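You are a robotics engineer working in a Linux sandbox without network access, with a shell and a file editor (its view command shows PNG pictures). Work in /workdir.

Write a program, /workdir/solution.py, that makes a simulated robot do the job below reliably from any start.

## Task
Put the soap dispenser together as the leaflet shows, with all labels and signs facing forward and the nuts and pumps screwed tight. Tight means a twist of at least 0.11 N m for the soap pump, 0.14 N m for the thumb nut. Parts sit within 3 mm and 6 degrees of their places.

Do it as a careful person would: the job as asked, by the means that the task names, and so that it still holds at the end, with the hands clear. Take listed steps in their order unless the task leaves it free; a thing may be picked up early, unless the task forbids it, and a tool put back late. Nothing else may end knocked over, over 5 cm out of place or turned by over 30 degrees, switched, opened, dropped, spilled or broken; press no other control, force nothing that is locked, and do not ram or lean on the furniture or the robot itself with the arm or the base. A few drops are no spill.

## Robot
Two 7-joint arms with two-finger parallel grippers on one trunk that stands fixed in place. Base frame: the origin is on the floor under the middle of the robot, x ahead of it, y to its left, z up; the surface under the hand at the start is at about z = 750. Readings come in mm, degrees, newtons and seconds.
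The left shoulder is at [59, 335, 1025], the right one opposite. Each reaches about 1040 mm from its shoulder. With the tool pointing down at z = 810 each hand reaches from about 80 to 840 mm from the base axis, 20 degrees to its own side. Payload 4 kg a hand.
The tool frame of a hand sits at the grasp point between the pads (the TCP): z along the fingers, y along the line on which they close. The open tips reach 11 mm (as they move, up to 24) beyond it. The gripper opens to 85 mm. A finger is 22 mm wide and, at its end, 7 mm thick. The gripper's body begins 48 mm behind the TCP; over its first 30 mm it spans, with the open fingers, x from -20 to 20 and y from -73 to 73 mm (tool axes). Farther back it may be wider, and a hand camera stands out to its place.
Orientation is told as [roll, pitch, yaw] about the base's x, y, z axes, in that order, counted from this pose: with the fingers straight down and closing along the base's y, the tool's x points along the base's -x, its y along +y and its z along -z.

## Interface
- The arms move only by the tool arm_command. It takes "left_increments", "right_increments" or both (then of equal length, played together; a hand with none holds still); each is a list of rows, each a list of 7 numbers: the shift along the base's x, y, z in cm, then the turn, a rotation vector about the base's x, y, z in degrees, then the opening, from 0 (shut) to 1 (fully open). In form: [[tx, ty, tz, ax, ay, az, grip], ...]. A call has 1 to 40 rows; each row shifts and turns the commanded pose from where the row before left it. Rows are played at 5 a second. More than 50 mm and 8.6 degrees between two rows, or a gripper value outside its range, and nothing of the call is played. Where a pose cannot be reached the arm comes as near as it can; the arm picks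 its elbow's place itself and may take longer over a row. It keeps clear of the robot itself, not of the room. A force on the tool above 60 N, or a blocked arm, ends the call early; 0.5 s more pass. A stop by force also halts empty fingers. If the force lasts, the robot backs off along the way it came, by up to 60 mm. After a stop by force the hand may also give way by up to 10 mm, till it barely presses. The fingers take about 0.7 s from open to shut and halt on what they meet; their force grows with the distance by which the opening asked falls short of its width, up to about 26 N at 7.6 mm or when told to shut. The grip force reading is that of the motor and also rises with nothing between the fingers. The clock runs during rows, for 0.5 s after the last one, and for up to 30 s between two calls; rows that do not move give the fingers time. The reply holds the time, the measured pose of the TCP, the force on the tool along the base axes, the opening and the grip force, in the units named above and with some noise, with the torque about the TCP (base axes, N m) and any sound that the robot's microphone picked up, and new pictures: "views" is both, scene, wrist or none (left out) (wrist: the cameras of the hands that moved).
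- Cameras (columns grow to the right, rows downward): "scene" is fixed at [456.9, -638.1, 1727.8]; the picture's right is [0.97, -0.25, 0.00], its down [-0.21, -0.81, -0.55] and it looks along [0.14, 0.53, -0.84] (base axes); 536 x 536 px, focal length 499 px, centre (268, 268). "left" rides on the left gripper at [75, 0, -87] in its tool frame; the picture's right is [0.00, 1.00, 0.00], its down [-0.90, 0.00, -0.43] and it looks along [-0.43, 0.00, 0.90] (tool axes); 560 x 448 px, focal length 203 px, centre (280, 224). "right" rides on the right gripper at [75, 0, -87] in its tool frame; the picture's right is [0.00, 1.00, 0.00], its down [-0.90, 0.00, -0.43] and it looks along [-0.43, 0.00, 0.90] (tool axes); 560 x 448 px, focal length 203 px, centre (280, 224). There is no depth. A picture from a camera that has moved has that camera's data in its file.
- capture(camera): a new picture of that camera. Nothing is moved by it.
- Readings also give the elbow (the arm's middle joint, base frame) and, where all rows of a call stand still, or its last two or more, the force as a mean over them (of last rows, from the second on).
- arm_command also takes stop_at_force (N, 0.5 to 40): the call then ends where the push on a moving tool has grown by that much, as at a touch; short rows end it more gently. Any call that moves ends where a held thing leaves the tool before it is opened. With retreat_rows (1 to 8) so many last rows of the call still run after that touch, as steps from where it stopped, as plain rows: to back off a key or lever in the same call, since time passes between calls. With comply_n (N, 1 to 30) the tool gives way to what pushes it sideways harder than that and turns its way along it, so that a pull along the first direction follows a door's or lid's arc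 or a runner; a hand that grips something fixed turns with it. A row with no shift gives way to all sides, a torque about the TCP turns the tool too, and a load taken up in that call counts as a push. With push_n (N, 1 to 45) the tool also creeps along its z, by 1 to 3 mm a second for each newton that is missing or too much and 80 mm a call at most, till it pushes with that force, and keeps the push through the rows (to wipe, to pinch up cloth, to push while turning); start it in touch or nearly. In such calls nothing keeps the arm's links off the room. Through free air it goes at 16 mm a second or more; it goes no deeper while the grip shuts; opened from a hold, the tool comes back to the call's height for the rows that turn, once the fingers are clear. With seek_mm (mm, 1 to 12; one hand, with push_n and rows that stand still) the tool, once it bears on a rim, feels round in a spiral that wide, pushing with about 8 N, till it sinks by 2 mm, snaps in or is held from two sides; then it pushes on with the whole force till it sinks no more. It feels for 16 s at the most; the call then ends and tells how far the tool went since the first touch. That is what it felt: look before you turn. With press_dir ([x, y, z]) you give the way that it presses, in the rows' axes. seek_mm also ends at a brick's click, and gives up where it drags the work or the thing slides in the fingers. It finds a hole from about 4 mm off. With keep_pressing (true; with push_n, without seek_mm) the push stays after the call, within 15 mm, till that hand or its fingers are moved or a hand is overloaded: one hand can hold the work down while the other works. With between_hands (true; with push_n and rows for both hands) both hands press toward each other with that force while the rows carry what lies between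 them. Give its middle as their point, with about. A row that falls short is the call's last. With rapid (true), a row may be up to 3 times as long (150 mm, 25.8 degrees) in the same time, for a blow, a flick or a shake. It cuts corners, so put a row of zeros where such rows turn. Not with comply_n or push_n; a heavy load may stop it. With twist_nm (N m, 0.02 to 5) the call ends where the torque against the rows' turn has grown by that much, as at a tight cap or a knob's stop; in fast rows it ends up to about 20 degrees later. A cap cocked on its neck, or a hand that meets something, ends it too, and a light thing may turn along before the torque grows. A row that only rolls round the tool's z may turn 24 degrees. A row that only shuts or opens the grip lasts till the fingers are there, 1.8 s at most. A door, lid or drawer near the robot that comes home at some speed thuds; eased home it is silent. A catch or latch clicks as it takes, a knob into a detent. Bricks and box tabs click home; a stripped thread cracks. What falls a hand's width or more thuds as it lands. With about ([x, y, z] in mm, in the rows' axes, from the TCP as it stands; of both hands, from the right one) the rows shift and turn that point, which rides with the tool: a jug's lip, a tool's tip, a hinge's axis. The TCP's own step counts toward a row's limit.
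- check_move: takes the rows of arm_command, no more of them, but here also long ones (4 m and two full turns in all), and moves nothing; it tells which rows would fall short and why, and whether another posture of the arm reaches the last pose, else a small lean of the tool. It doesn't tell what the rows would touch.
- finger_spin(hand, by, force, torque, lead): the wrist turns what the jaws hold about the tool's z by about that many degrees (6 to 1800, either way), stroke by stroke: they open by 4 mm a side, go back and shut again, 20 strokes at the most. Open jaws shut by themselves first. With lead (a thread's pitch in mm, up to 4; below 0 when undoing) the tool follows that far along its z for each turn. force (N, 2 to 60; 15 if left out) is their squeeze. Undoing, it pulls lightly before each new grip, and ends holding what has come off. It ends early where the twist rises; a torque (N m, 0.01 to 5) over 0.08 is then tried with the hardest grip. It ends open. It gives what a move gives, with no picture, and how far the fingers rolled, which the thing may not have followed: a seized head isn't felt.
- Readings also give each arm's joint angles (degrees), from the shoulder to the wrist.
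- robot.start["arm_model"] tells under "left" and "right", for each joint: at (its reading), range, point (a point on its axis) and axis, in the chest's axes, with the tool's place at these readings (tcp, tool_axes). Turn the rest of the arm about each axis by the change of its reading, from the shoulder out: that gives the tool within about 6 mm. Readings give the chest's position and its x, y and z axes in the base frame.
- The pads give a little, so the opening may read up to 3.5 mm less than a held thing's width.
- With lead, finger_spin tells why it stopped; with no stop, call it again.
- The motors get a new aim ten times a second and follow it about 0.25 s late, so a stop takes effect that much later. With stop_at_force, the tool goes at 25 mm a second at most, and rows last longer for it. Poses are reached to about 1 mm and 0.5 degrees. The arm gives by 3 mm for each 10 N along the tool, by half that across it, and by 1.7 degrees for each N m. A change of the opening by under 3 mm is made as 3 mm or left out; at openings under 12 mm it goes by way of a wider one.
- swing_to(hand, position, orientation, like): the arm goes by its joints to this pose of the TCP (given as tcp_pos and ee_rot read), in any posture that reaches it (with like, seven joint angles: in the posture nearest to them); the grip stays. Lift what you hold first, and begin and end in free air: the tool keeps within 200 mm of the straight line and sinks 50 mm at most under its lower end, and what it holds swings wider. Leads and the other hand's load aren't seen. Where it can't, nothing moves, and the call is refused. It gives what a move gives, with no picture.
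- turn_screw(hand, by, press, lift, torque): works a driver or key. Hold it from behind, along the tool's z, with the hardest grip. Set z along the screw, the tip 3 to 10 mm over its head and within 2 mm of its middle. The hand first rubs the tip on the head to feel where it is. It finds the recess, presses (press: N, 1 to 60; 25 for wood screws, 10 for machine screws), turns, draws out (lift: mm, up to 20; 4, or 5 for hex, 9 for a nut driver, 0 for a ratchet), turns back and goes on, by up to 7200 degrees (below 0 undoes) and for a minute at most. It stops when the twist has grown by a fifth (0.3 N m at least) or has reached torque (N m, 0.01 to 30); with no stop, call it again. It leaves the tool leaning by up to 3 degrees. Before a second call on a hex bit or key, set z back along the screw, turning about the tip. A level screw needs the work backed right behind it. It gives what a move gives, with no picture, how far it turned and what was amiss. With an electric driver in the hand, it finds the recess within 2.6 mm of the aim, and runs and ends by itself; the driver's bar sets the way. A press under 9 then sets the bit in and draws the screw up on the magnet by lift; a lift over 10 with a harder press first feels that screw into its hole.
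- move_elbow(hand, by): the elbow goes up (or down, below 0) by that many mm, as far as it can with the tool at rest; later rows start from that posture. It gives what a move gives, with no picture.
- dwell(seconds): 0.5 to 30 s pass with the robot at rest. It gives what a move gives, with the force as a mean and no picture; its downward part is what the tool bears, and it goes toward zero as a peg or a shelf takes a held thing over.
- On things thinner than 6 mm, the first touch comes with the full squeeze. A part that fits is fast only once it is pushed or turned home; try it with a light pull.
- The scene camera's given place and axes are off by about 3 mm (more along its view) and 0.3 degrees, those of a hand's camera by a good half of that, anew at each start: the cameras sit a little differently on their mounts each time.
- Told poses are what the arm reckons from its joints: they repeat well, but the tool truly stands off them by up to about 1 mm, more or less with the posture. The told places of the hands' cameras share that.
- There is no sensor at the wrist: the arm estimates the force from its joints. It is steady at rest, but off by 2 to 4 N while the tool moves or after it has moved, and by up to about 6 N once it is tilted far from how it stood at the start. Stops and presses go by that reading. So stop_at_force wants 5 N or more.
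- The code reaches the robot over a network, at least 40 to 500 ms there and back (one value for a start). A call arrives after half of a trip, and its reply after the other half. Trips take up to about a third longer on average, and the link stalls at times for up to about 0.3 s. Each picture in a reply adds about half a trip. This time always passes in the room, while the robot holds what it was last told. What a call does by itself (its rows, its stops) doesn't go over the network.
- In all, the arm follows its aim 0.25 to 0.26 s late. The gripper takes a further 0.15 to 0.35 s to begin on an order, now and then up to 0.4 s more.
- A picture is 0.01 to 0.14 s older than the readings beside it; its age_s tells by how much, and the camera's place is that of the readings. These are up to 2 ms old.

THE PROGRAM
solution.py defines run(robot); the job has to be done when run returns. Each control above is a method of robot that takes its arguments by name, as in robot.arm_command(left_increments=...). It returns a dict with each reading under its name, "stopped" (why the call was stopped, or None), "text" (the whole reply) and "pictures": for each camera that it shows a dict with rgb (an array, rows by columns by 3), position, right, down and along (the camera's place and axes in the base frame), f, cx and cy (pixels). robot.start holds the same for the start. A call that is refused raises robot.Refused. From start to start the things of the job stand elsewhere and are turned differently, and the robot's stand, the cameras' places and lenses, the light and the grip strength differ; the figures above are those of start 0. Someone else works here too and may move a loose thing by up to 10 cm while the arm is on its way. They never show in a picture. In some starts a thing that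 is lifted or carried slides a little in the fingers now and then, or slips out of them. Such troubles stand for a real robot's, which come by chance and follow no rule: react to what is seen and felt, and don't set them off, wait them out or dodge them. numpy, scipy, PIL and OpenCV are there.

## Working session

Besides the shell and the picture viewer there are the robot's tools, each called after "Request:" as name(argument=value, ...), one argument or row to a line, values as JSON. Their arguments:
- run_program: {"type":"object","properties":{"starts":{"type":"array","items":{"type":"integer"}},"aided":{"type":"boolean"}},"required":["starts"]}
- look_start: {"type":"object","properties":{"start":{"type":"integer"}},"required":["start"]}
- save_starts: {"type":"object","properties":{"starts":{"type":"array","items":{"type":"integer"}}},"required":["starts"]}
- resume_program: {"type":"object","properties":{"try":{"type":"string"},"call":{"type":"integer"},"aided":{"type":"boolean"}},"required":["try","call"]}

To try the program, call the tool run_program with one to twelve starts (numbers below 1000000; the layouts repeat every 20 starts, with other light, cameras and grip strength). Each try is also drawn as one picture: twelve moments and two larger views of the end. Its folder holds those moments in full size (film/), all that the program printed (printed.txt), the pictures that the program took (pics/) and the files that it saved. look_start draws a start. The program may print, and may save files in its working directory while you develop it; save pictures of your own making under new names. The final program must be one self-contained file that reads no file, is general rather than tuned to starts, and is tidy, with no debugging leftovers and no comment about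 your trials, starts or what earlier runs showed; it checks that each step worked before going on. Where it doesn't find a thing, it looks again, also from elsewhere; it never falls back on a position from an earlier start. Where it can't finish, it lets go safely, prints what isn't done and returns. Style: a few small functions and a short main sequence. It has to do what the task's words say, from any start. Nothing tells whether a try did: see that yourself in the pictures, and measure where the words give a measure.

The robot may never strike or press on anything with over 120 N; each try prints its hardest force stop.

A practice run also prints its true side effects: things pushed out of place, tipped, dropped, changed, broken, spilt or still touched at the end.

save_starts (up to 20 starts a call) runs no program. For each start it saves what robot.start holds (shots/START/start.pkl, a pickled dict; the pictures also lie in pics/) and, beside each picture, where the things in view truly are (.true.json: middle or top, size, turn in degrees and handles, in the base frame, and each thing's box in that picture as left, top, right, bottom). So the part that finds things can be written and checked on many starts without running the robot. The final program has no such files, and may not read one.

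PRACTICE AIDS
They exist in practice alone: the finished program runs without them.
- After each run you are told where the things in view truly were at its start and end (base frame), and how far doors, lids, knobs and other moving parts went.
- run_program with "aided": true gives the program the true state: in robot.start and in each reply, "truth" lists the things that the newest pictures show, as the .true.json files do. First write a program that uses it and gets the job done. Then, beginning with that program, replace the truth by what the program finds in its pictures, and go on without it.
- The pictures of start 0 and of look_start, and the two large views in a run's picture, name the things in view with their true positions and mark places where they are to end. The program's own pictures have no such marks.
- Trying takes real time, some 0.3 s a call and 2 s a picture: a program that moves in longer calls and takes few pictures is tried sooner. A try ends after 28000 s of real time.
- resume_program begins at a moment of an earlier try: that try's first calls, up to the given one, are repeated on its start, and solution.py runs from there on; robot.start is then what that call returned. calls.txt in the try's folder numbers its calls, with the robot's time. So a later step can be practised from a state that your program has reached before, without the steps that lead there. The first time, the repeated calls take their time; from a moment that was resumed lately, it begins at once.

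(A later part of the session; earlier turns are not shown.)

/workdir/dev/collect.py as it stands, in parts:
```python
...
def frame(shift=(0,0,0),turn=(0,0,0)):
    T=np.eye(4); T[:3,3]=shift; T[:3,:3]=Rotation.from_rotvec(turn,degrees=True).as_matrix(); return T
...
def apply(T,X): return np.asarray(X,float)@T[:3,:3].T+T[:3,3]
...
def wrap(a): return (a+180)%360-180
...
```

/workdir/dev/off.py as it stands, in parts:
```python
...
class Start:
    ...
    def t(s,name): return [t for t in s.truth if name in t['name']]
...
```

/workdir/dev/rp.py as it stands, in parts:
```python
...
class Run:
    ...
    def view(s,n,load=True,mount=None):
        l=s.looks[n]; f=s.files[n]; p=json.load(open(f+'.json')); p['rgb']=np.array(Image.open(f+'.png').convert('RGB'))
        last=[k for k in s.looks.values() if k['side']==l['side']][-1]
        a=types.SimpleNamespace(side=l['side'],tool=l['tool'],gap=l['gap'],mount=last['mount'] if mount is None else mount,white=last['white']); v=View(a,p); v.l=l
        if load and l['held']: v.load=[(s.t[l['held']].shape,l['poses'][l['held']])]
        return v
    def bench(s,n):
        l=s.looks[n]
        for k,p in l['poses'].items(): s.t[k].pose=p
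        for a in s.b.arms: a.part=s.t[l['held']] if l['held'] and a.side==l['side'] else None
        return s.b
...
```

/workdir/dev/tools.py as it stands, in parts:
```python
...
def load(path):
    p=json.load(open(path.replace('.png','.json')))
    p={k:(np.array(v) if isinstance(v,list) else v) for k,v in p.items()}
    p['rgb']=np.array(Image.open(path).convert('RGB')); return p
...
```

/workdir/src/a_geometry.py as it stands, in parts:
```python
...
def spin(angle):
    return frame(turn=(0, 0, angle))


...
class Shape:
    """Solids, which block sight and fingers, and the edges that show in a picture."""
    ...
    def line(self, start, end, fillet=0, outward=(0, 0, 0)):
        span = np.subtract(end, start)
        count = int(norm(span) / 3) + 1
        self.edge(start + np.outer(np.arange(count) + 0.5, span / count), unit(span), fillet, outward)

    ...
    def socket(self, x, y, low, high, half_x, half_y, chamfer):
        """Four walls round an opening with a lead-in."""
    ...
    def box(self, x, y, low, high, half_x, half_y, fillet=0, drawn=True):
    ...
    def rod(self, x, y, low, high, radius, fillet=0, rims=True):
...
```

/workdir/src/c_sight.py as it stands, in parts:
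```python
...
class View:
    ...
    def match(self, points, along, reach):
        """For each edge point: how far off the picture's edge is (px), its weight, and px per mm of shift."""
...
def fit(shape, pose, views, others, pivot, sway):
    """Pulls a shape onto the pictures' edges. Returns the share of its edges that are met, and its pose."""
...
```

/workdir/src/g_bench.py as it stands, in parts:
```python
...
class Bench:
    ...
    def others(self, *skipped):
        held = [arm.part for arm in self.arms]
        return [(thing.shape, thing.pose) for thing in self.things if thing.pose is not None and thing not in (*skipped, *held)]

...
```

View /workdir/tmp/a.png

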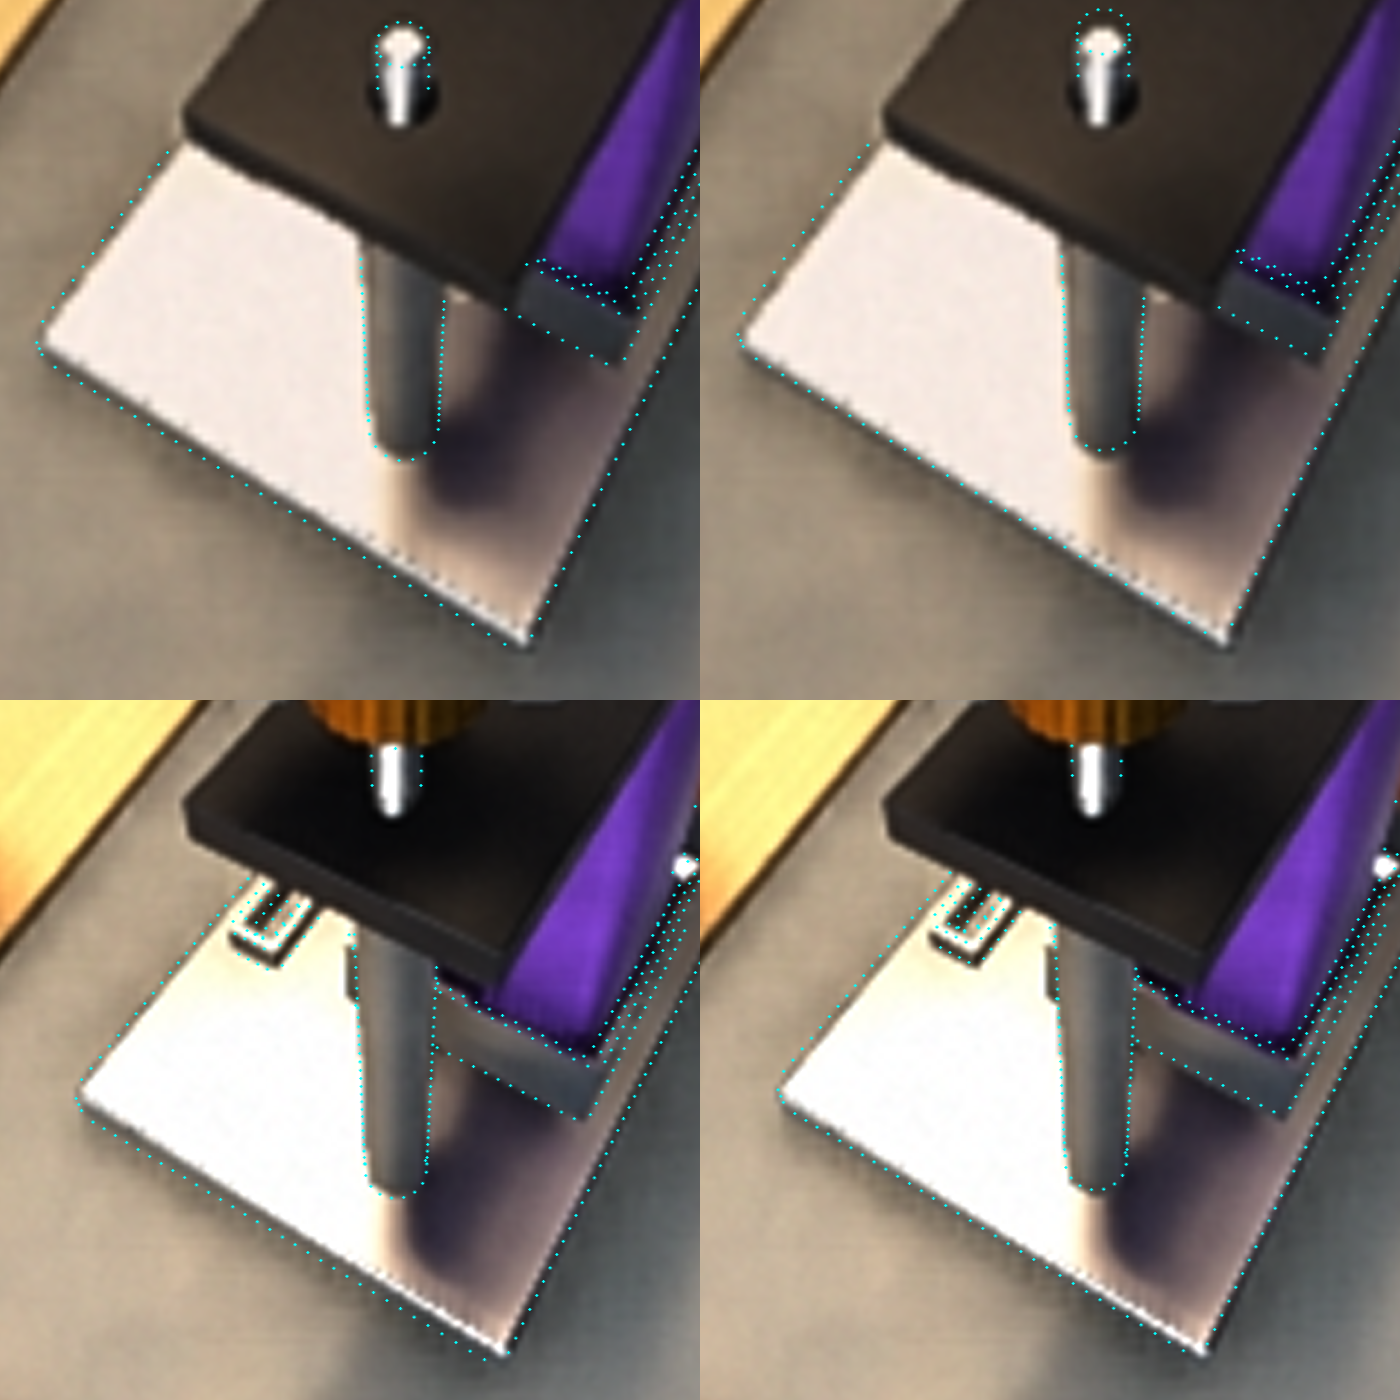

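```bash
cd /workdir; cat > tmp/t3.py <<'E'
import sys; sys.path.insert(0,'/workdir/dev')
from rp import *
import copy
def stand(variant,hx=144.3,hy=49.5,z=11.6):
    S=Shape()
    if variant=='old': S.box(0,0,0,12,144.3,49.5,1.3)
    elif variant=='both': S.box(0,0,0,z,hx,hy)
    else:
        S.box(0,0,0,z,hx,hy,drawn=False)
        for k in (-1,1): S.line((-hx+2,k*hy,z),(hx-2,k*hy,z)); S.line((k*hx,-hy+2,z),(k*hx,hy-2,z))
    for k in (-1, 0, 1):
        S.socket(70 * k, 16, 12, 34, 24.6, 24.6, 2); S.socket(70 * k, -35, 12, 20, 26.6, 2.6, 1.5)
    for k in (-1, 1):
        S.rod(125 * k, 16, 12, 118, 6); S.rod(125 * k, 16, 118, 135, 3)
    return S
V={'old':stand('old'),'both':stand('both'),'top':stand('top'),'top2':stand('top',143.8,49,11.6),'top3':stand('top',144.3,49.3,12)}
E={k:[] for k in V}
for name in ('0','1','3','5','13','7'):
    R=Run('020_start'+name); N=0
    for n,l in R.looks.items():
        s=l['poses']['stand']; T=[t for t in l['truth'] if 'stand' in t['name']]
        if s is None or not T or n<30 or norm(l['tool'][:2,3]-s[:2,3])>170 or l['tool'][2,3]>1090: continue
        N+=1
        if N>45: break
        v=R.view(n); b=R.bench(n); o=b.others(b.stand); s=frame((*s[:2,3],750))@spin(np.degrees(np.arctan2(s[1,0],s[0,0])))
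        for k,S in V.items():
            q,p=fit(S,s,[v],o,frame(s[:3,3]),(6,6,.001,.001,.001,6))
            loc=apply(inv(s),l['tool'][:3,3]); pt=(np.clip(loc[0],-125,125),16,0)
            E[k].append((int(name),l['side']=='left',hash((tuple(T[0]['centre']),T[0]['yaw']))%1000,q,*(p[:2,3]-T[0]['centre'][:2]),wrap(np.degrees(np.arctan2(p[1,0],p[0,0]))-T[0]['yaw']),pt[0],T[0]['yaw']))
for k,e in E.items():
    e=np.array(e); r=[]
    for key in set(map(tuple,e[:,:3])):
        g=e[(e[:,:3]==key).all(1)]
        if len(g)<4: continue
        d=g[:,4:7]-np.median(g[:,4:7],0); a=np.radians(g[:,8])
        r+=list(np.hypot(d[:,0]-np.sin(a)*np.radians(d[:,2])*g[:,7],d[:,1]+np.cos(a)*np.radians(d[:,2])*g[:,7])*np.sqrt(len(g)/(len(g)-1)))
    print(k,len(r),'share %.3f'%e[:,3].mean(),'min %.2f'%e[:,3].min(),'local err pct',np.percentile(r,[50,75,90,97,100]),'abs',np.percentile(np.hypot(e[:,4],e[:,5]),[50,90,100]))
E
time OMP_NUM_THREADS=1 python3 tmp/t3.py
```

```text
old 265 share 0.709 min 0.56 local err pct [0.35 0.57 0.84 1.2  1.94] abs [1.09 1.82 2.65]
both 265 share 0.707 min 0.54 local err pct [0.36 0.56 0.83 1.05 1.73] abs [1.01 1.71 2.31]
top 265 share 0.714 min 0.48 local err pct [0.33 0.52 0.75 1.03 1.65] abs [0.97 1.67 2.34]
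top2 265 share 0.717 min 0.51 local err pct [0.33 0.56 0.77 1.18 1.77] abs [0.86 1.55 2.42]
top3 265 share 0.712 min 0.49 local err pct [0.34 0.56 0.76 1.06 1.73] abs [0.93 1.63 2.29]
real	1m19.077s
user	1m18.774s
sys	0m0.160s
```

```bash
cd /workdir; cat > tmp/t4.py <<'E'
import pickle,re,sys
for name in sys.argv[1:]:
    d=pickle.load(open(f'runs/{name}/looks.pkl','rb')); C={n:(s,r) for n,_,s,r in d['calls']}
    print('##',name)
    for line in open(f'runs/{name}/debug.txt'):
        if 'SCREW' in line or 'IN_PLACE' in line and 'True' in line and ('nut' in line or 'pump' in line): print(line.strip()[:110])
        m=re.match(r'\[(\d+) \d+s\]\s+stroke (\S+) (\w+)',line)
        if m:
            n=int(m[1]); s=C[n][0]
            print('  ',m[2].ljust(8),m[3][0],' '.join('%5.2f'%C[k][1][s+'_ft_torque'][2] for k in (n-2,n-1,n)),' held-free %5.2f'%(C[n-1][1][s+'_ft_torque'][2]-C[n][1][s+'_ft_torque'][2]),end=' |' if m[3]=='False' and False else '\n')
E
python3 tmp/t4.py 020_start0 020_start1 020_start3 | head -150
```

```text
## 020_start0
[183 497s] IN_PLACE left thumb nut True [0.1 0.1 6.4] [  0.1   0.1 135.4]
[183 497s] SCREW left thumb nut
   121/121  F -0.01  0.02 -0.10  held-free  0.12
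   230/230  F -0.03 -0.09  0.06  held-free -0.15
   230/230  F -0.08 -0.16 -0.07  held-free -0.09
   229/230  F -0.06 -0.19 -0.05  held-free -0.14
   231/231  F  0.03  0.06  0.05  held-free  0.01
   230/230  F -0.09  0.02  0.06  held-free -0.04
   230/230  F -0.10 -0.12 -0.09  held-free -0.03
   230/230  F -0.06 -0.04 -0.01  held-free -0.03
   230/230  F -0.06 -0.06 -0.01  held-free -0.05
   224/230  T  0.01 -0.15 -0.04  held-free -0.11
   2/24     T -0.08 -0.21 -0.08  held-free -0.13
[251 668s] IN_PLACE left thumb nut True [ 0.  -0.2  0.2] [ -0.   -0.  105.3]
[358 971s] IN_PLACE right thumb nut True [0.9 0.5 6.7] [ 0.1 -0.1  0.1]
[358 971s] SCREW right thumb nut
   118/118  F  0.00 -0.02 -0.04  held-free  0.02
   230/230  F -0.09 -0.17 -0.12  held-free -0.05
   145/230  T -0.20 -0.14 -0.11  held-free -0.03
   24/24    F  0.01 -0.12 -0.11  held-free -0.01
[393 1043s] IN_PLACE right thumb nut True [0.3 0.1 4.9] [   0.    -0.  -157.1]
[393 1043s] SCREW right thumb nut
   111/111  F -0.16 -0.15 -0.11  held-free -0.04
   230/229  F -0.16 -0.09 -0.12  held-free  0.03
   230/230  F -0.17 -0.10 -0.15  held-free  0.05
   231/230  F -0.08 -0.17 -0.16  held-free -0.01
   230/229  F -0.19 -0.17 -0.17  held-free  0.00
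   231/231  F -0.17 -0.12 -0.10  held-free -0.02
   192/229  T -0.17 -0.17 -0.08  held-free -0.09
   24/24    F  0.02 -0.06 -0.09  held-free  0.03
[446 1167s] IN_PLACE right thumb nut True [0.4 0.7 0.6] [  0.    0.1 131.5]
[446 1167s] SCREW right thumb nut
   113/113  F -0.17 -0.19 -0.18  held-free -0.01
   230/230  F -0.02 -0.17 -0.16  held-free -0.01
   8/230    T -0.31 -0.37 -0.23  held-free -0.14
   4/24     T -0.31 -0.19 -0.07  held-free -0.12
[481 1245s] IN_PLACE right thumb nut True [0.5 0.2 0.4] [  0.    0.1 132. ]
[509 1316s] IN_PLACE shampoo pump True [-0.4  0.6  5.8] [-0.1 -0.2 -2.9]
[509 1316s] SCREW shampoo pump
   81/81    F  0.06 -0.05 -0.04  held-free -0.01
   181/181  F  0.10 -0.02 -0.04  held-free  0.02
   181/180  F  0.08  0.06  0.05  held-free  0.01
   179/180  F  0.07  0.04  0.04  held-free  0.00
   40/180   T -0.06 -0.01 -0.01  held-free  0.00
   24/24    F -0.02 -0.04 -0.03  held-free -0.01
## 020_start1
[224 615s] IN_PLACE left thumb nut True [-0.  -0.   6.5] [ -0.    0.2 -45.5]
[224 615s] SCREW left thumb nut
   110/110  F  0.16  0.05  0.08  held-free -0.03
   29/229   T -0.12  0.00  0.02  held-free -0.02
   24/24    F -0.10 -0.09 -0.10  held-free  0.01
[250 669s] IN_PLACE left thumb nut True [0.2 0.1 6.1] [  0.    0.  151.7]
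[250 669s] SCREW left thumb nut
   112/112  F  0.06 -0.07 -0.09  held-free  0.02
   230/229  F  0.05 -0.04 -0.11  held-free  0.07
   231/230  F -0.03 -0.15 -0.16  held-free  0.01
   21/230   T -0.21 -0.03  0.02  held-free -0.05
   24/24    F -0.01 -0.02 -0.02  held-free  0.00
[286 751s] IN_PLACE left thumb nut True [0.1 0.1 4.6] [  -0.    -0.  -106.2]
[286 751s] SCREW left thumb nut
   80/109   T  0.14  0.22  0.20  held-free  0.02
   24/24    F  0.10  0.11  0.11  held-free  0.00
[307 791s] IN_PLACE left thumb nut True [ 0.  -0.1  4.6] [ -0.   0. 150.]
[307 791s] SCREW left thumb nut
   14/110   T -0.19 -0.04 -0.06  held-free  0.02
   24/24    F -0.15 -0.20 -0.18  held-free -0.02
[330 836s] IN_PLACE left thumb nut True [0.  0.1 4.2] [ -0.    0.  112.7]
[330 836s] SCREW left thumb nut
   17/118   T  0.11  0.19  0.20  held-free -0.01
   24/24    F  0.18  0.21  0.19  held-free  0.02
[351 876s] IN_PLACE left thumb nut True [0. 0. 4.] [-0.   0.  71.1]
[351 876s] SCREW left thumb nut
   12/121   T  0.03  0.12  0.12  held-free  0.00
   24/24    F  0.06  0.00  0.00  held-free  0.00
[372 918s] IN_PLACE left thumb nut True [0.1 0.  4.1] [-0.   0.  35.8]
[372 918s] SCREW left thumb nut
   117/116  F  0.01 -0.16 -0.17  held-free  0.01
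   228/229  F  0.13  0.09  0.07  held-free  0.02
   230/230  F  0.04 -0.04 -0.05  held-free  0.01
   231/231  F  0.03  0.15  0.14  held-free  0.01
   230/230  F -0.02 -0.36 -0.32  held-free -0.04
   135/230  T -0.05 -0.10  0.03  held-free -0.13
   24/24    F  0.09  0.13 -0.01  held-free  0.14
[420 1025s] IN_PLACE left thumb nut True [0.2 0.1 0.8] [ -0.  -0. -80.]
[420 1025s] SCREW left thumb nut
   6/120    T -0.18 -0.23 -0.15  held-free -0.08
   4/24     T -0.03 -0.17  0.03  held-free -0.20
[441 1065s] IN_PLACE left thumb nut True [0.1 0.1 0.9] [ -0.1   0.1 -92.2]
## 020_start3
[221 627s] IN_PLACE left thumb nut True [-0.1  0.3  6.4] [ 0.3 -0.  -2. ]
[221 627s] SCREW left thumb nut
   109/109  F  0.07  0.09 -0.05  held-free  0.14
   231/231  F  0.12  0.10  0.06  held-free  0.04
   230/230  F  0.04 -0.03 -0.04  held-free  0.01
   112/230  T -0.01  0.06  0.04  held-free  0.02
   24/24    F  0.10  0.04  0.05  held-free -0.01
[267 734s] IN_PLACE left thumb nut True [-0.   0.2  5.1] [-0.  -0.   6.8]
[267 734s] SCREW left thumb nut
   119/119  F  0.08  0.09  0.07  held-free  0.02
   231/230  F  0.07  0.06 -0.04  held-free  0.10
   230/230  F  0.06 -0.03 -0.04  held-free  0.01
   80/230   T -0.06  0.03  0.03  held-free  0.00
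   24/24    F  0.07  0.11  0.13  held-free -0.02
[306 822s] IN_PLACE left thumb nut True [-0.4 -0.   3. ] [ -0.1   0.1 122.4]
[306 822s] SCREW left thumb nut
   41/114   T -0.11 -0.19 -0.19  held-free  0.00
   24/24    F -0.20 -0.10 -0.14  held-free  0.04
[327 868s] IN_PLACE left thumb nut True [-0.6 -0.2  2.9] [-0.  -0.  56.7]
[327 868s] SCREW left thumb nut
   109/109  F  0.02 -0.04 -0.12  held-free  0.08
   23/230   T  0.00  0.04  0.04  held-free  0.00
   24/24    F -0.03 -0.13 -0.12  held-free -0.01
[361 940s] IN_PLACE left thumb nut True [-0.1  0.   2.6] [   0.    -0.  -102.6]
[361 940s] SCREW left thumb nut
   115/115  F  0.16 -0.09 -0.03  held-free -0.06
   130/230  T -0.02 -0.23 -0.19  held-free -0.04
   11/24    T -0.20  0.04  0.06  held-free -0.02
[394 1010s] IN_PLACE left thumb nut True [-0.2  0.2  1.8] [-0. -0. -3.]
[423 1086s] IN_PLACE right thumb nut True [-0.   0.1  6.7] [   0.2   -0.  -135.2]
[423 1086s] SCREW right thumb nut
   35/121   T -0.01  0.03  0.07  held-free -0.04
   24/24    F  0.10 -0.02 -0.01  held-free -0.01
[468 1199s] IN_PLACE right thumb nut True [-0.   0.1  6.7] [0.  0.  1.2]
[468 1199s] SCREW right thumb nut
   108/107  F  0.05  0.23  0.14  held-free  0.09
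   231/231  F  0.33 -0.10 -0.07  held-free -0.03
   230/230  F  0.12  0.19  0.18  held-free  0.01
   35/230   T -0.05 -0.12 -0.12  held-free  0.00
   23/24    T -0.17  0.03  0.10  held-free -0.07
[510 1298s] IN_PLACE right thumb nut True [0.  0.2 5.4] [ 0.  0. 97.]
[548 1395s] IN_PLACE shampoo pump True [ 0.4 -0.1  7. ] [-0.4 -0.2 -5. ]
[548 1395s] SCREW shampoo pump
   102/102  F -0.04  0.05  0.01  held-free  0.04
   181/181  F  0.03  0.10  0.10  held-free  0.00
   180/180  F  0.05 -0.01  0.06  held-free -0.07
   26/180   T -0.05  0.05  0.06  held-free -0.01
   24/24    F  0.01 -0.04 -0.03  held-free -0.01
[590 1498s] IN_PLACE shampoo pump True [-0.2  1.4  2.6] [   0.    -0.  -157.5]
[590 1498s] SCREW shampoo pump
   130/130  F  0.10  0.10  0.07  held-free  0.03
   83/180   T  0.07 -0.11  0.05  held-free -0.16
   5/24     T  0.02  0.10  0.11  held-free -0.01
```

```bash
cd /workdir; for r in 008 009 010 011 012 013; do echo "## $r"; wc -l runs/${r}_start0/printed.txt; done; tail -n 45 runs/013_start0/printed.txt | cut -c1-170; echo; tail -n 40 runs/012_start0/printed.txt | cut -c1-170
```

```text
## 008
34 runs/008_start0/printed.txt
## 009
35 runs/009_start0/printed.txt
## 010
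9 runs/010_start0/printed.txt
## 011
16 runs/011_start0/printed.txt
## 012
14 runs/012_start0/printed.txt
## 013
40 runs/013_start0/printed.txt
{'at': [-48.83, 21.12, -87.41, 89.86, 21.14, 89.07, 141.25], 'range': [[-175.0, 175.0], [-126.0, 126.0], [-175.0, 175.0], [2.0, 145.0], [-175.0, 175.0], [-117.0, 117.0], 
[-98.6, 22.2, -110.0, 89.9, 21.0, 97.4, 170.0] [23.0, 479.9, 1416.9]
go 6.7 [500.1, -99.7, 978.7] [0.1, 0.0, -89.9] [-0.9, 1.4, 1.9] [-0.34, -0.23, -0.01] 43.4 [296.0, -324.1, 1373.0] [329.6, 419.7, 1150.4]
zero 7.5 [500.0, -100.0, 979.1] [0.2, 0.0, -89.9] [-0.8, 1.6, 2.2] [-0.35, -0.21, -0.04] 43.4 [295.9, -324.9, 1372.9] [329.6, 419.7, 1150.4]
zero 8.3 [500.0, -100.0, 979.1] [0.2, 0.0, -89.9] [-0.8, 1.6, 2.1] [-0.36, -0.21, -0.04] 43.4 [295.9, -324.9, 1372.9] [329.6, 419.7, 1150.4]
zero 9.1 [500.0, -100.0, 979.1] [0.2, 0.0, -89.9] [-0.8, 1.6, 2.1] [-0.36, -0.2, -0.04] 43.4 [295.9, -324.9, 1372.9] [329.6, 419.7, 1150.4]
zero 9.9 [500.0, -100.0, 979.1] [0.2, 0.0, -89.9] [-0.8, 1.6, 2.2] [-0.35, -0.22, -0.05] 43.4 [295.9, -324.9, 1372.9] [329.6, 419.7, 1150.4]
zero 10.7 [500.0, -100.0, 979.1] [0.2, 0.0, -89.9] [-0.8, 1.6, 2.2] [-0.35, -0.21, -0.04] 43.4 [295.9, -324.9, 1372.9] [329.6, 419.7, 1150.4]
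x+.3 11.5 [500.0, -100.0, 979.1] [0.2, 0.0, -89.9] [-0.8, 1.6, 2.2] [-0.36, -0.21, -0.04] 43.4 [295.9, -324.9, 1372.9] [329.6, 419.7, 1150.4]
x+.3 12.3 [500.0, -100.0, 979.1] [0.2, 0.0, -89.9] [-0.8, 1.6, 2.2] [-0.36, -0.22, -0.04] 43.4 [295.9, -324.9, 1372.9] [329.6, 419.7, 1150.4]
x+.3 13.2 [501.0, -100.4, 979.2] [0.2, 0.0, -89.9] [-1.3, 1.3, 1.6] [-0.31, -0.26, -0.06] 43.5 [295.9, -324.9, 1372.9] [329.6, 419.7, 1150.4]
x+.3 13.9 [500.5, -100.1, 979.4] [0.2, 0.0, -89.9] [-1.4, 1.7, 1.9] [-0.37, -0.24, -0.04] 43.5 [295.9, -324.0, 1373.0] [329.6, 419.7, 1150.4]
x+.3 14.8 [501.7, -100.5, 979.5] [0.2, 0.0, -89.9] [-2.2, 2.1, 1.3] [-0.41, -0.41, -0.05] 43.6 [297.2, -323.9, 1373.1] [329.6, 419.7, 1150.4]
rz+.2 15.6 [501.6, -100.5, 979.5] [0.2, 0.0, -89.9] [-2.2, 2.1, 1.3] [-0.41, -0.4, -0.04] 43.6 [297.2, -323.9, 1373.1] [329.6, 419.7, 1150.4]
rz+.2 16.4 [501.6, -100.5, 979.5] [0.2, 0.0, -89.9] [-2.2, 2.1, 1.3] [-0.41, -0.41, -0.04] 43.6 [297.2, -323.9, 1373.1] [329.6, 419.7, 1150.4]
rz+.2 17.2 [501.6, -100.5, 979.6] [0.2, 0.0, -89.4] [-2.0, 2.0, 1.1] [-0.41, -0.35, -0.03] 44.0 [297.1, -325.1, 1372.9] [329.6, 419.7, 1150.4]
rz+.2 18.0 [501.5, -100.5, 979.4] [0.2, 0.0, -89.4] [-2.0, 2.0, 1.2] [-0.41, -0.34, -0.02] 44.0 [297.1, -325.1, 1372.9] [329.6, 419.7, 1150.4]
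z-10 18.8 [501.6, -100.0, 969.4] [0.2, 0.0, -89.3] [-1.0, 1.5, 2.4] [-0.29, -0.16, -0.07] 43.6 [300.0, -323.9, 1370.0] [329.6, 419.7, 1150.4]
z-10 19.6 [500.6, -99.9, 959.2] [0.2, 0.0, -89.3] [-1.0, 1.5, 1.9] [-0.34, -0.2, -0.04] 43.2 [303.1, -322.9, 1369.0] [329.6, 419.7, 1150.4]
z-10 20.4 [501.2, -99.8, 949.4] [0.2, 0.0, -89.4] [-0.4, 0.6, 2.6] [-0.23, -0.06, -0.2] 42.8 [306.0, -323.0, 1366.1] [329.6, 419.7, 1150.4]
z-10 21.2 [501.1, -99.7, 939.4] [0.2, 0.0, -89.3] [-0.7, 1.8, 2.5] [-0.36, -0.08, -0.05] 42.5 [309.9, -322.0, 1364.0] [329.6, 419.7, 1150.4]
z+10 wait 22.6 [500.5, -100.1, 949.4] [0.2, 0.0, -89.4] [-0.6, 2.4, 0.5] [-0.38, -0.09, -0.14] 42.9 [306.0, -322.9, 1365.8] [329.6, 419.7, 1150.4]
z+10 wait 24.0 [501.4, -100.1, 958.8] [0.2, 0.0, -89.4] [0.2, 1.6, 1.3] [-0.39, 0.19, -0.09] 43.3 [303.1, -323.1, 1369.0] [329.6, 419.7, 1150.4]
z+10 wait 25.4 [501.6, -99.9, 969.5] [0.2, 0.0, -89.4] [-0.1, 1.1, 0.4] [-0.24, 0.1, -0.11] 43.8 [299.1, -323.2, 1371.0] [329.6, 419.7, 1150.4]
z+10 wait 26.9 [501.3, -99.9, 979.4] [0.2, 0.0, -89.4] [0.2, 0.6, 0.1] [-0.11, 0.13, -0.19] 44.2 [296.0, -324.2, 1372.9] [329.6, 419.7, 1150.4]
z-10 guard 27.9 [501.5, -100.0, 969.2] [0.2, 0.0, -89.4] [0.1, 1.0, 2.4] [-0.26, 0.08, -0.12] 43.1 [301.8, -326.2, 1368.9] [329.6, 419.7, 1150.4]
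z-10 guard 28.9 [501.3, -99.7, 959.0] [0.2, 0.0, -89.4] [-0.4, 1.2, 2.3] [-0.2, -0.03, 0.07] 42.7 [304.9, -325.0, 1367.0] [329.6, 419.7, 1150.4]
z-10 guard 29.9 [501.3, -99.6, 949.2] [0.2, 0.0, -89.4] [0.2, 0.9, 1.9] [-0.2, -0.02, -0.01] 42.3 [308.1, -325.0, 1365.0] [329.6, 419.7, 1150.4]
go 30.9 [500.4, -100.6, 980.3] [-0.3, 0.1, -89.8] [0.0, 1.5, 0.6] [-0.24, 0.03, -0.18] 43.6 [298.0, -326.1, 1371.7] [329.6, 419.8, 1150.4]
go 31.9 [499.3, -100.3, 980.1] [0.2, 0.0, -89.8] [-0.3, 2.1, 1.7] [-0.42, -0.07, -0.04] 43.2 [295.9, -326.1, 1373.1] [329.6, 419.7, 1150.4]
go 32.9 [500.4, -99.4, 980.2] [0.1, 0.0, -90.4] [-0.5, 1.9, 2.8] [-0.39, -0.13, -0.01] 42.7 [297.1, -325.1, 1373.0] [329.6, 419.7, 1150.4]
go 33.9 [500.0, -99.6, 980.1] [-0.3, 0.1, -89.8] [-0.5, 2.3, 2.7] [-0.42, -0.08, -0.06] 43.5 [299.0, -325.8, 1371.1] [329.6, 419.7, 1150.4]
[[0, 0, 0, 0, 0, -200, 1]] {'stopped': None, 'text': 'every row is in reach', 'every row is in reach': '', 'truth': [{'name': 'dispenser stand', 'centre': [540.0, -50.0, 
[[0, 0, 0, 0, 0, 200, 1]] {'stopped': None, 'text': 'right hand would fall short: row 1 (row 1: joint 6, 7 at its end (1 is at the shoulder); short by 1.0 mm and 32.0 deg
[[0, 0, 0, 0, 0, -100, 1], [0, 0, 0, 0, 0, -100, 1], [0, 0, 0, 0, 0, -100, 1]] {'stopped': None, 'text': 'right hand would fall short: row 3 (row 3: joint 6, 7 at its end
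[[0, 0, 0, 0, 0, 100, 1], [0, 0, 0, 0, 0, 100, 1]] {'stopped': None, 'text': 'right hand would fall short: row 2 (row 2: joint 6, 7 at its end (1 is at the shoulder); sho
[[30, 0, 10, 0, 0, 0, 1]] {'stopped': None, 'text': 'right hand would fall short: row 1 (row 1: joint 4 at its end (1 is at the shoulder); short by 129.0 mm and 0.0 degre
[[0, 40, 0, 0, 0, 0, 1]] {'stopped': None, 'text': 'right hand would fall short: row 1 (row 1: joint 4 at its end (1 is at the shoulder); short by 101.0 mm and 0.0 degree
[[-17, 52, 17, 0, 0, 0, 1]] {'stopped': None, 'text': 'right hand would fall short: row 1 (row 1: joint 4, 6 at its end (1 is at the shoulder); short by 227.0 mm and 1.0 
after checks 35.3 [500.0, -99.7, 980.1] [-0.3, 0.1, -89.8] [-0.6, 2.2, 2.7] [-0.41, -0.08, -0.06] 43.5 [297.8, -325.9, 1371.9] [329.6, 419.7, 1150.4]

180 911.9 -179.8 1.9 -0.06 [] [([540.0, -50.0, 817.0], -131.0), ([506.0, -113.0, 830.0], -132.0), ([514.0, -113.0, 860.0], 90.0)]
360 910.3 -179.8 0.5 -0.04 [] [([540.0, -50.0, 817.0], -131.0), ([506.0, -113.0, 830.0], -131.0), ([499.0, -113.0, 859.0], -89.0)]
540 908.3 -179.7 1.2 -0.22 [] [([540.0, -50.0, 817.0], -131.0), ([505.0, -113.0, 830.0], -132.0), ([513.0, -113.0, 857.0], 91.0)]
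720 906.6 -179.2 0.8 0.1 [] [([540.0, -50.0, 817.0], -131.0), ([506.0, -112.0, 830.0], -132.0), ([498.0, -113.0, 856.0], -89.0)]
740 907.0 -18.9 2.0 0.28 [] [([540.0, -50.0, 817.0], -131.0), ([505.0, -113.0, 830.0], -132.0), ([497.0, -113.0, 856.0], -91.0)]
760 906.7 -39.4 1.5 -0.08 [] [([540.0, -50.0, 817.0], -131.0), ([505.0, -112.0, 830.0], -132.0), ([497.0, -112.0, 856.0], -91.0)]
780 906.9 -59.1 1.7 0.3 [] [([540.0, -50.0, 817.0], -131.0), ([505.0, -112.0, 830.0], -132.0), ([497.0, -111.0, 856.0], -91.0)]
800 907.1 -78.8 6.0 0.6 [] [([537.0, -47.0, 817.0], -133.0), ([501.0, -108.0, 830.0], -134.0), ([494.0, -107.0, 856.0], -93.0)]
820 907.4 -99.5 8.2 0.04 [] [([541.0, -40.0, 817.0], -135.0), ([503.0, -99.0, 830.0], -136.0), ([496.0, -98.0, 856.0], -95.0)]
840 905.3 -119.6 3.1 -0.01 [] [([552.0, -32.0, 817.0], -133.0), ([516.0, -92.0, 830.0], -133.0), ([509.0, -92.0, 856.0], -92.0)]
860 906.9 -139.6 1.5 -0.08 ['stopped in row 3 (right hand): the held thing left the tool; the commanded pose is now the measured one'] [([552.0, -32.0, 817.0], -133.0), (
880 907.8 -159.4 3.7 -0.1 [] [([552.0, -32.0, 817.0], -133.0), ([516.0, -93.0, 830.0], -133.0), ([509.0, -92.0, 856.0], -92.0)]
900 908.5 -179.3 6.8 -0.01 [] [([552.0, -32.0, 817.0], -133.0), ([517.0, -93.0, 830.0], -133.0), ([509.0, -92.0, 856.0], -92.0)]
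920 910.8 -17.9 13.3 0.43 [] [([559.0, -20.0, 819.0], -136.0)]
```

```bash
cd /workdir; for r in 008 009 010 011; do echo "## $r"; cut -c1-130 runs/${r}_start0/printed.txt; done; tail -n 25 runs/011_start0/solution.py
```

```text
## 008
 t 94.0 right [502.9, -322.2, 921.6] [0.2, -25.3, 0.2] F [-1.5, 2.0, 0.5] T [-0.21, -0.18, -0.19] gap 43.2 0.0 q7 124.4 
 t 95.7 right [567.0, -324.2, 786.7] [-0.2, -24.8, -0.1] F [-0.6, 1.2, 1.8] T [-0.09, 0.0, -0.11] gap 43.2 0.0 q7 87.2 
 t 96.7 right [567.5, -324.9, 787.0] [0.0, -25.3, 0.1] F [-1.5, 1.6, 0.4] T [-0.11, -0.13, -0.18] gap 43.2 0.2 q7 85.8 
grip t 98.3 right [567.7, -324.9, 787.2] [0.0, -25.4, 0.1] F [-1.6, 1.0, 3.6] T [-0.04, -0.15, -0.14] gap 22.0 25.8 q7 85.6 
held t 99.5 right [540.2, -324.1, 839.7] [0.1, -24.9, -0.1] F [-1.2, 1.7, 2.1] T [-0.18, 0.01, -0.2] gap 22.0 25.4 q7 101.6 
 t 101.0 right [442.1, -323.9, 828.8] [0.1, -24.9, 0.0] F [-0.3, 1.3, 1.7] T [-0.09, 0.07, -0.13] gap 22.0 25.9 q7 69.8 
 t 102.2 right [441.6, -324.0, 783.4] [0.1, -24.9, 0.0] F [-2.0, 2.1, 1.3] T [-0.22, -0.16, -0.14] gap 22.0 25.7 q7 58.6 
 t 103.2 right [441.8, -324.2, 783.7] [0.1, -24.9, 0.0] F [-1.9, 2.1, 1.4] T [-0.22, -0.16, -0.14] gap 22.0 26.0 q7 58.7 
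down t 104.8 right [442.1, -324.5, 778.9] [0.1, -24.9, 0.0] F [-1.9, 2.1, 1.8] T [-0.16, -0.16, -0.17] gap 22.0 25.6 q7 58.0 stopp
grip t 106.4 right [442.1, -324.5, 778.9] [0.1, -24.9, 0.0] F [-1.7, 2.2, 1.5] T [-0.16, -0.17, -0.17] gap 42.5 0.0 q7 58.0 
 t 107.6 right [441.2, -323.4, 829.0] [-0.6, -25.3, 0.3] F [-2.0, 0.9, 1.4] T [-0.08, -0.18, -0.1] gap 42.5 0.1 q7 68.3 
   truth thumb nut [700.0, -515.0, 761.0] 26.0 86
   truth thumb nut [450.0, -324.0, 757.0] 156.0 0
   truth pump board [608.0, -389.0, 809.0] -90.0 0
 t 111.4 right [451.3, -323.7, 849.6] [0.2, 0.3, -90.5] F [-0.3, 2.0, -0.6] T [-0.37, 0.12, -0.06] gap 42.5 0.0 q7 54.7 
 t 112.6 right [449.5, -323.6, 776.6] [0.0, -0.1, -89.9] F [-0.6, 2.4, 0.8] T [-0.4, -0.01, -0.13] gap 42.5 0.1 q7 47.2 
 t 113.6 right [451.5, -324.2, 776.8] [0.1, -0.1, -89.9] F [-0.7, 2.5, 0.8] T [-0.49, -0.06, -0.07] gap 42.5 0.0 q7 47.3 
grip t 115.2 right [451.4, -324.1, 776.8] [0.0, -0.1, -89.9] F [-0.8, 2.2, 1.4] T [-0.47, -0.1, -0.06] gap 21.5 25.7 q7 47.3 
held t 117.2 right [449.8, -324.1, 959.9] [0.0, 0.0, -89.9] F [0.5, 1.1, 0.2] T [-0.26, 0.08, 0.15] gap 21.5 26.1 q7 64.7 
over t 119.2 right [470.0, -154.3, 969.9] [-0.1, 0.0, -130.9] F [-1.2, 0.8, 0.7] T [-0.27, -0.17, -0.14] gap 21.5 25.8 q7 7.0 
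 t 120.6 right [470.7, -154.5, 915.8] [-0.1, 0.0, -131.3] F [-0.2, 1.1, 0.9] T [-0.19, -0.11, -0.09] gap 21.5 25.2 q7 4.1 
 t 121.6 right [470.6, -154.4, 916.8] [0.0, 0.0, -130.8] F [-0.1, 1.4, 1.2] T [-0.27, -0.04, -0.12] gap 21.5 25.8 q7 4.6 
down t 123.1 right [471.2, -154.8, 911.2] [0.2, 0.1, -130.8] F [-0.7, 1.4, 2.3] T [-0.28, -0.03, -0.13] gap 21.5 26.2 q7 4.3 stopp
   truth dispenser stand [540.0, -50.0, 817.0] -131.0 0
   truth thumb nut [700.0, -515.0, 761.0] 26.0 86
   truth thumb nut [471.0, -154.0, 892.0] 114.0 0
finger_spin t 173.6 right [469.7, -154.7, 909.0] [0.0, 0.0, 49.1] F [-1.5, 1.4, 1.8] T [-0.32, -0.27, -0.15] gap 32.5 0.0 q7 -131.
   truth dispenser stand [540.0, -50.0, 817.0] -131.0 0
   truth thumb nut [700.0, -515.0, 761.0] 26.0 86
   truth thumb nut [470.0, -154.0, 888.0] 119.0 0
finger_spin t 233.3 right [470.1, -154.7, 906.8] [0.6, -0.4, -10.8] F [0.1, 1.6, 1.8] T [-0.4, 0.13, -0.14] gap 32.5 0.1 q7 -175.4
   truth dispenser stand [540.0, -50.0, 817.0] -131.0 0
   truth thumb nut [700.0, -515.0, 761.0] 26.0 86
   truth thumb nut [470.0, -154.0, 886.0] 60.0 0
## 009
finger_spin t 304.8 right [469.4, -154.6, 904.9] [0.3, -0.9, -11.3] F [-0.5, 2.3, 0.4] T [-0.34, -0.12, -0.12] gap 32.5 0.0 q7 -17
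    > fingers rolled: 900.0
    > strokes: 6
96.73800849914551
   truth thumb nut [700.0, -515.0, 761.0] 26.0 86
   truth thumb nut [469.0, -154.0, 883.0] -119.0 0
finger_spin t 325.3 right [469.0, -154.4, 904.7] [-0.5, 0.7, 159.1] F [-1.8, 0.8, 0.3] T [-0.27, -0.25, -0.21] gap 32.8 0.1 q7 -33
    > fingers rolled: 2.0
    > strokes: 2
27.974382400512695
   truth thumb nut [700.0, -515.0, 761.0] 26.0 86
   truth thumb nut [469.0, -154.0, 883.0] -123.0 0
finger_spin t 342.0 right [469.9, -153.8, 904.5] [-0.5, -0.5, 68.5] F [-0.6, 1.1, 0.8] T [-0.25, -0.07, -0.12] gap 32.8 0.1 q7 -11
    > fingers rolled: 90.0
    > strokes: 3
   truth thumb nut [700.0, -515.0, 761.0] 26.0 86
   truth thumb nut [469.0, -154.0, 883.0] -124.0 0
done t 346.1 right [469.4, -154.2, 973.8] [-0.1, -0.6, -35.6] F [-1.1, 1.9, 1.5] T [-0.37, -0.08, -0.15] gap 32.8 0.1 q7 -175.4 
    > right hand out of reach, approached as far as the arm can: row 16 (row 16: joint 6, 7 at its end (1 is at the shoulder); sho
 t 348.2 right [620.1, -321.3, 1000.6] [0.2, 0.2, -0.1] F [-1.7, 1.3, 1.6] T [-0.27, -0.2, -0.16] gap 59.5 0.1 q7 -144.4 
 t 349.6 right [648.0, -319.3, 893.1] [0.0, -0.2, -0.2] F [-1.0, 2.5, 1.4] T [-0.47, -0.02, -0.19] gap 59.5 0.1 q7 -142.7 
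 t 350.6 right [648.3, -318.5, 894.1] [0.0, -0.2, -0.1] F [0.0, 2.9, 1.1] T [-0.54, 0.11, -0.21] gap 59.5 0.1 q7 -142.8 
grip t 352.2 right [648.5, -318.7, 893.8] [0.1, 0.1, -0.1] F [-1.0, 2.2, 1.3] T [-0.34, -0.03, -0.22] gap 32.0 25.9 q7 -143.0 
held t 353.8 right [647.3, -319.8, 1028.8] [-0.1, 0.0, 0.4] F [-0.9, 1.4, 0.2] T [-0.26, -0.02, -0.2] gap 32.0 25.5 q7 -150.6 
over t 355.7 right [556.7, -187.3, 1034.9] [-0.1, -0.3, -26.1] F [-1.2, 0.9, 0.6] T [-0.23, -0.12, -0.12] gap 32.0 26.0 q7 -175.3 
    > right hand out of reach, approached as far as the arm can: row 5 (row 5: joint 6, 7 at its end (1 is at the shoulder); short
 t 356.5 right [554.7, -187.0, 1035.0] [0.3, -0.3, -26.4] F [0.3, 0.3, 0.4] T [-0.11, 0.12, -0.11] gap 32.0 25.7 q7 -175.2 
    > right hand out of reach, approached as far as the arm can: row 1 (row 1: joint 6, 7 at its end (1 is at the shoulder); short
 t 357.3 right [552.9, -185.1, 1033.9] [0.1, -0.3, -26.4] F [0.0, 0.2, 1.4] T [-0.15, 0.01, -0.14] gap 32.0 25.6 q7 -175.2 
    > right hand out of reach, approached as far as the arm can: row 1 (row 1: joint 6, 7 at its end (1 is at the shoulder); short
down t 363.1 right [552.7, -184.8, 908.5] [0.3, -0.3, -26.8] F [-0.8, 0.7, 1.5] T [-0.21, -0.1, -0.25] gap 32.0 25.5 q7 -171.9 
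   truth dispenser stand [540.0, -50.0, 817.0] -131.0 0
   truth soap pump [545.0, -181.0, 857.0] -117.0 1
   truth soap pump [640.0, -389.0, 842.0] -90.0 0
   truth soap pump [639.0, -459.0, 842.0] -90.0 0
## 010
 t 359.6 right [647.9, -320.1, 1028.4] [-0.2, 0.0, -29.9] F [-1.2, 1.3, 0.6] T [-0.23, -0.16, -0.08] gap 32.0 25.5 q7 132.8 
over t 361.9 right [505.7, -112.5, 1040.2] [0.2, 0.3, 0.0] F [-0.2, 1.5, 1.4] T [-0.32, 0.04, -0.11] gap 32.0 25.6 q7 131.9 
 t 362.9 right [507.2, -113.0, 1029.3] [0.0, -0.2, 0.0] F [-0.7, 0.3, 1.2] T [-0.1, -0.08, -0.18] gap 32.0 26.0 q7 131.4 
 t 363.9 right [506.0, -112.7, 1029.3] [0.0, -0.2, 0.0] F [-0.2, 1.2, 1.5] T [-0.24, 0.01, -0.15] gap 32.0 26.0 q7 131.3 
down t 369.7 right [506.2, -113.4, 913.3] [0.0, -0.2, 0.0] F [-2.1, -0.5, 1.3] T [-0.1, -0.23, -0.06] gap 32.0 25.6 q7 126.1 stopp
   truth [498.0, -113.0, 862.0] -90.0 0
turn t 371.9 right [506.3, -113.9, 912.8] [0.0, -0.1, -59.9] F [-0.6, 2.3, 1.5] T [-0.16, -0.04, -0.2] gap 32.0 26.2 q7 90.9 
turn t 373.0 right [506.7, -114.7, 912.8] [-0.2, 0.0, -77.6] F [-0.6, 1.7, 1.9] T [-0.22, -0.08, -0.17] gap 32.0 25.1 q7 80.4 stop
   truth [504.0, -106.0, 861.0] -167.0 1
## 011
[506.3, -113.0, 913.2] [0.2, -0.2, -9.7] [-0.8, 1.2, 1.6] [-0.33, -0.11, -0.15] [] [([506.0, -113.0, 830.0], -132.0, 0), ([498.0, 
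[506.4, -113.2, 913.1] [0.2, -0.1, -19.7] [-0.6, 2.1, 2.4] [-0.37, -0.09, -0.12] [] 
[506.5, -113.0, 913.0] [0.1, -0.1, -29.9] [-1.5, 2.7, 2.2] [-0.44, -0.16, -0.21] [] 
[506.5, -113.0, 913.0] [0.0, -0.1, -39.9] [-1.5, 0.9, 1.7] [-0.25, -0.17, -0.11] [] [([506.0, -113.0, 830.0], -132.0, 0), ([500.0,
[506.5, -113.2, 912.9] [0.0, -0.1, -49.7] [-1.3, 1.3, 1.2] [-0.3, -0.25, -0.23] [] 
[506.5, -113.1, 912.8] [0.0, -0.1, -59.9] [-1.0, 1.0, 0.7] [-0.36, -0.16, -0.12] [] 
[506.5, -113.3, 912.7] [0.0, -0.1, -69.7] [-1.3, 1.7, 0.1] [-0.37, -0.13, -0.2] [] [([506.0, -113.0, 830.0], -132.0, 0), ([503.0, 
[506.3, -113.1, 912.9] [-0.1, -0.1, -79.9] [-0.4, 0.5, 0.3] [-0.22, -0.04, -0.21] [] 
[506.3, -113.3, 912.9] [-0.1, -0.1, -89.8] [-0.1, 1.3, 0.9] [-0.42, 0.05, -0.12] [] 
[506.3, -113.3, 912.8] [-0.1, 0.0, -99.7] [-2.1, 2.2, 0.6] [-0.35, -0.24, -0.06] [] [([506.0, -113.0, 830.0], -132.0, 0), ([507.0,
[506.3, -113.4, 912.7] [-0.2, -0.1, -109.8] [-1.3, 1.1, 0.9] [-0.29, -0.13, -0.08] [] 
[506.3, -113.5, 912.7] [-0.3, -0.1, -120.0] [-0.7, 1.4, 1.0] [-0.31, -0.13, -0.22] [] 
[505.6, -113.3, 912.2] [0.0, 0.0, -129.8] [-0.8, 1.1, 1.3] [-0.13, -0.03, -0.07] [] [([505.0, -113.0, 830.0], -132.0, 0), ([511.0,
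[505.7, -113.4, 912.2] [-0.1, -0.1, -139.8] [-1.1, 1.8, 2.0] [-0.39, -0.05, -0.12] [] 
[505.7, -113.4, 912.1] [-0.1, -0.1, -149.8] [0.1, 2.2, 1.3] [-0.41, 0.07, -0.21] [] 
[505.7, -113.5, 912.0] [-0.2, -0.1, -159.6] [-0.3, 1.2, 0.8] [-0.25, 0.0, -0.08] [] [([506.0, -113.0, 830.0], -132.0, 0), ([513.0,
        c=np.array(target)-al*dist
        s.go(h,c-R@np.array([75,0,-87]),R,views='wrist',tag=tag)
    def truth(s,names=None):
        r=s.cap('scene')
        for t in r.get('truth',[]):
            if names is None or any(n in t['name'] for n in names): print('   truth',t['name'],t['centre'],t['yaw'],t['tilt'])
    def save(s): pickle.dump(s.log,open('log.pkl','wb'))
S=np.array([540.15,-49.76,750.]); RS=Rz(-131)
st=lambda x,y,z: S+RS@np.array([x,y,z])
def tip(gap): return np.sqrt(57.5**2-(gap/2-5.7)**2)-33
Y=lambda a: Rz(a)@R0
Z=lambda z: np.array([0,0,z])
def down(b,h,d,f=8,tag='down',step=5):
    n=int(np.ceil(d/step)); b.rows(h,[[0,0,-d/n/10,0,0,0,b.g[h]]]*n,tag=tag,stop_at_force=f)
def at(b,h,p,R,tag=''):
    b.go(h,p,R,tag=tag); b.go(h,p,R,tag=tag)
def tr(b,name,near):
    r=b.robot.capture(camera='right')
    return [(t['centre'],t['yaw'],t['tilt']) for t in r['truth'] if (name in t['name'] or 'refill' in t['name']) and np.linalg.norm(np.array(t['centre'][:2])-near[:2])<30]
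def run(robot):
    b=B(robot); h='right'; b.g[h]=0
    C=st(70,16,0)
    for k in range(16):
        r=robot.arm_command(right_increments=[[0,0,-3*10/3600,0,0,-10,0]]+[[0]*7]*3)
        print(r['right_tcp_pos'],r['right_ee_rot'],r['right_ft_force'],r['right_ft_torque'],[l for l in r['text'].split('\n') if not l.startswith(('left','right','chest','time'))],tr(b,'soap pump',C) if k%3==0 else '')
```

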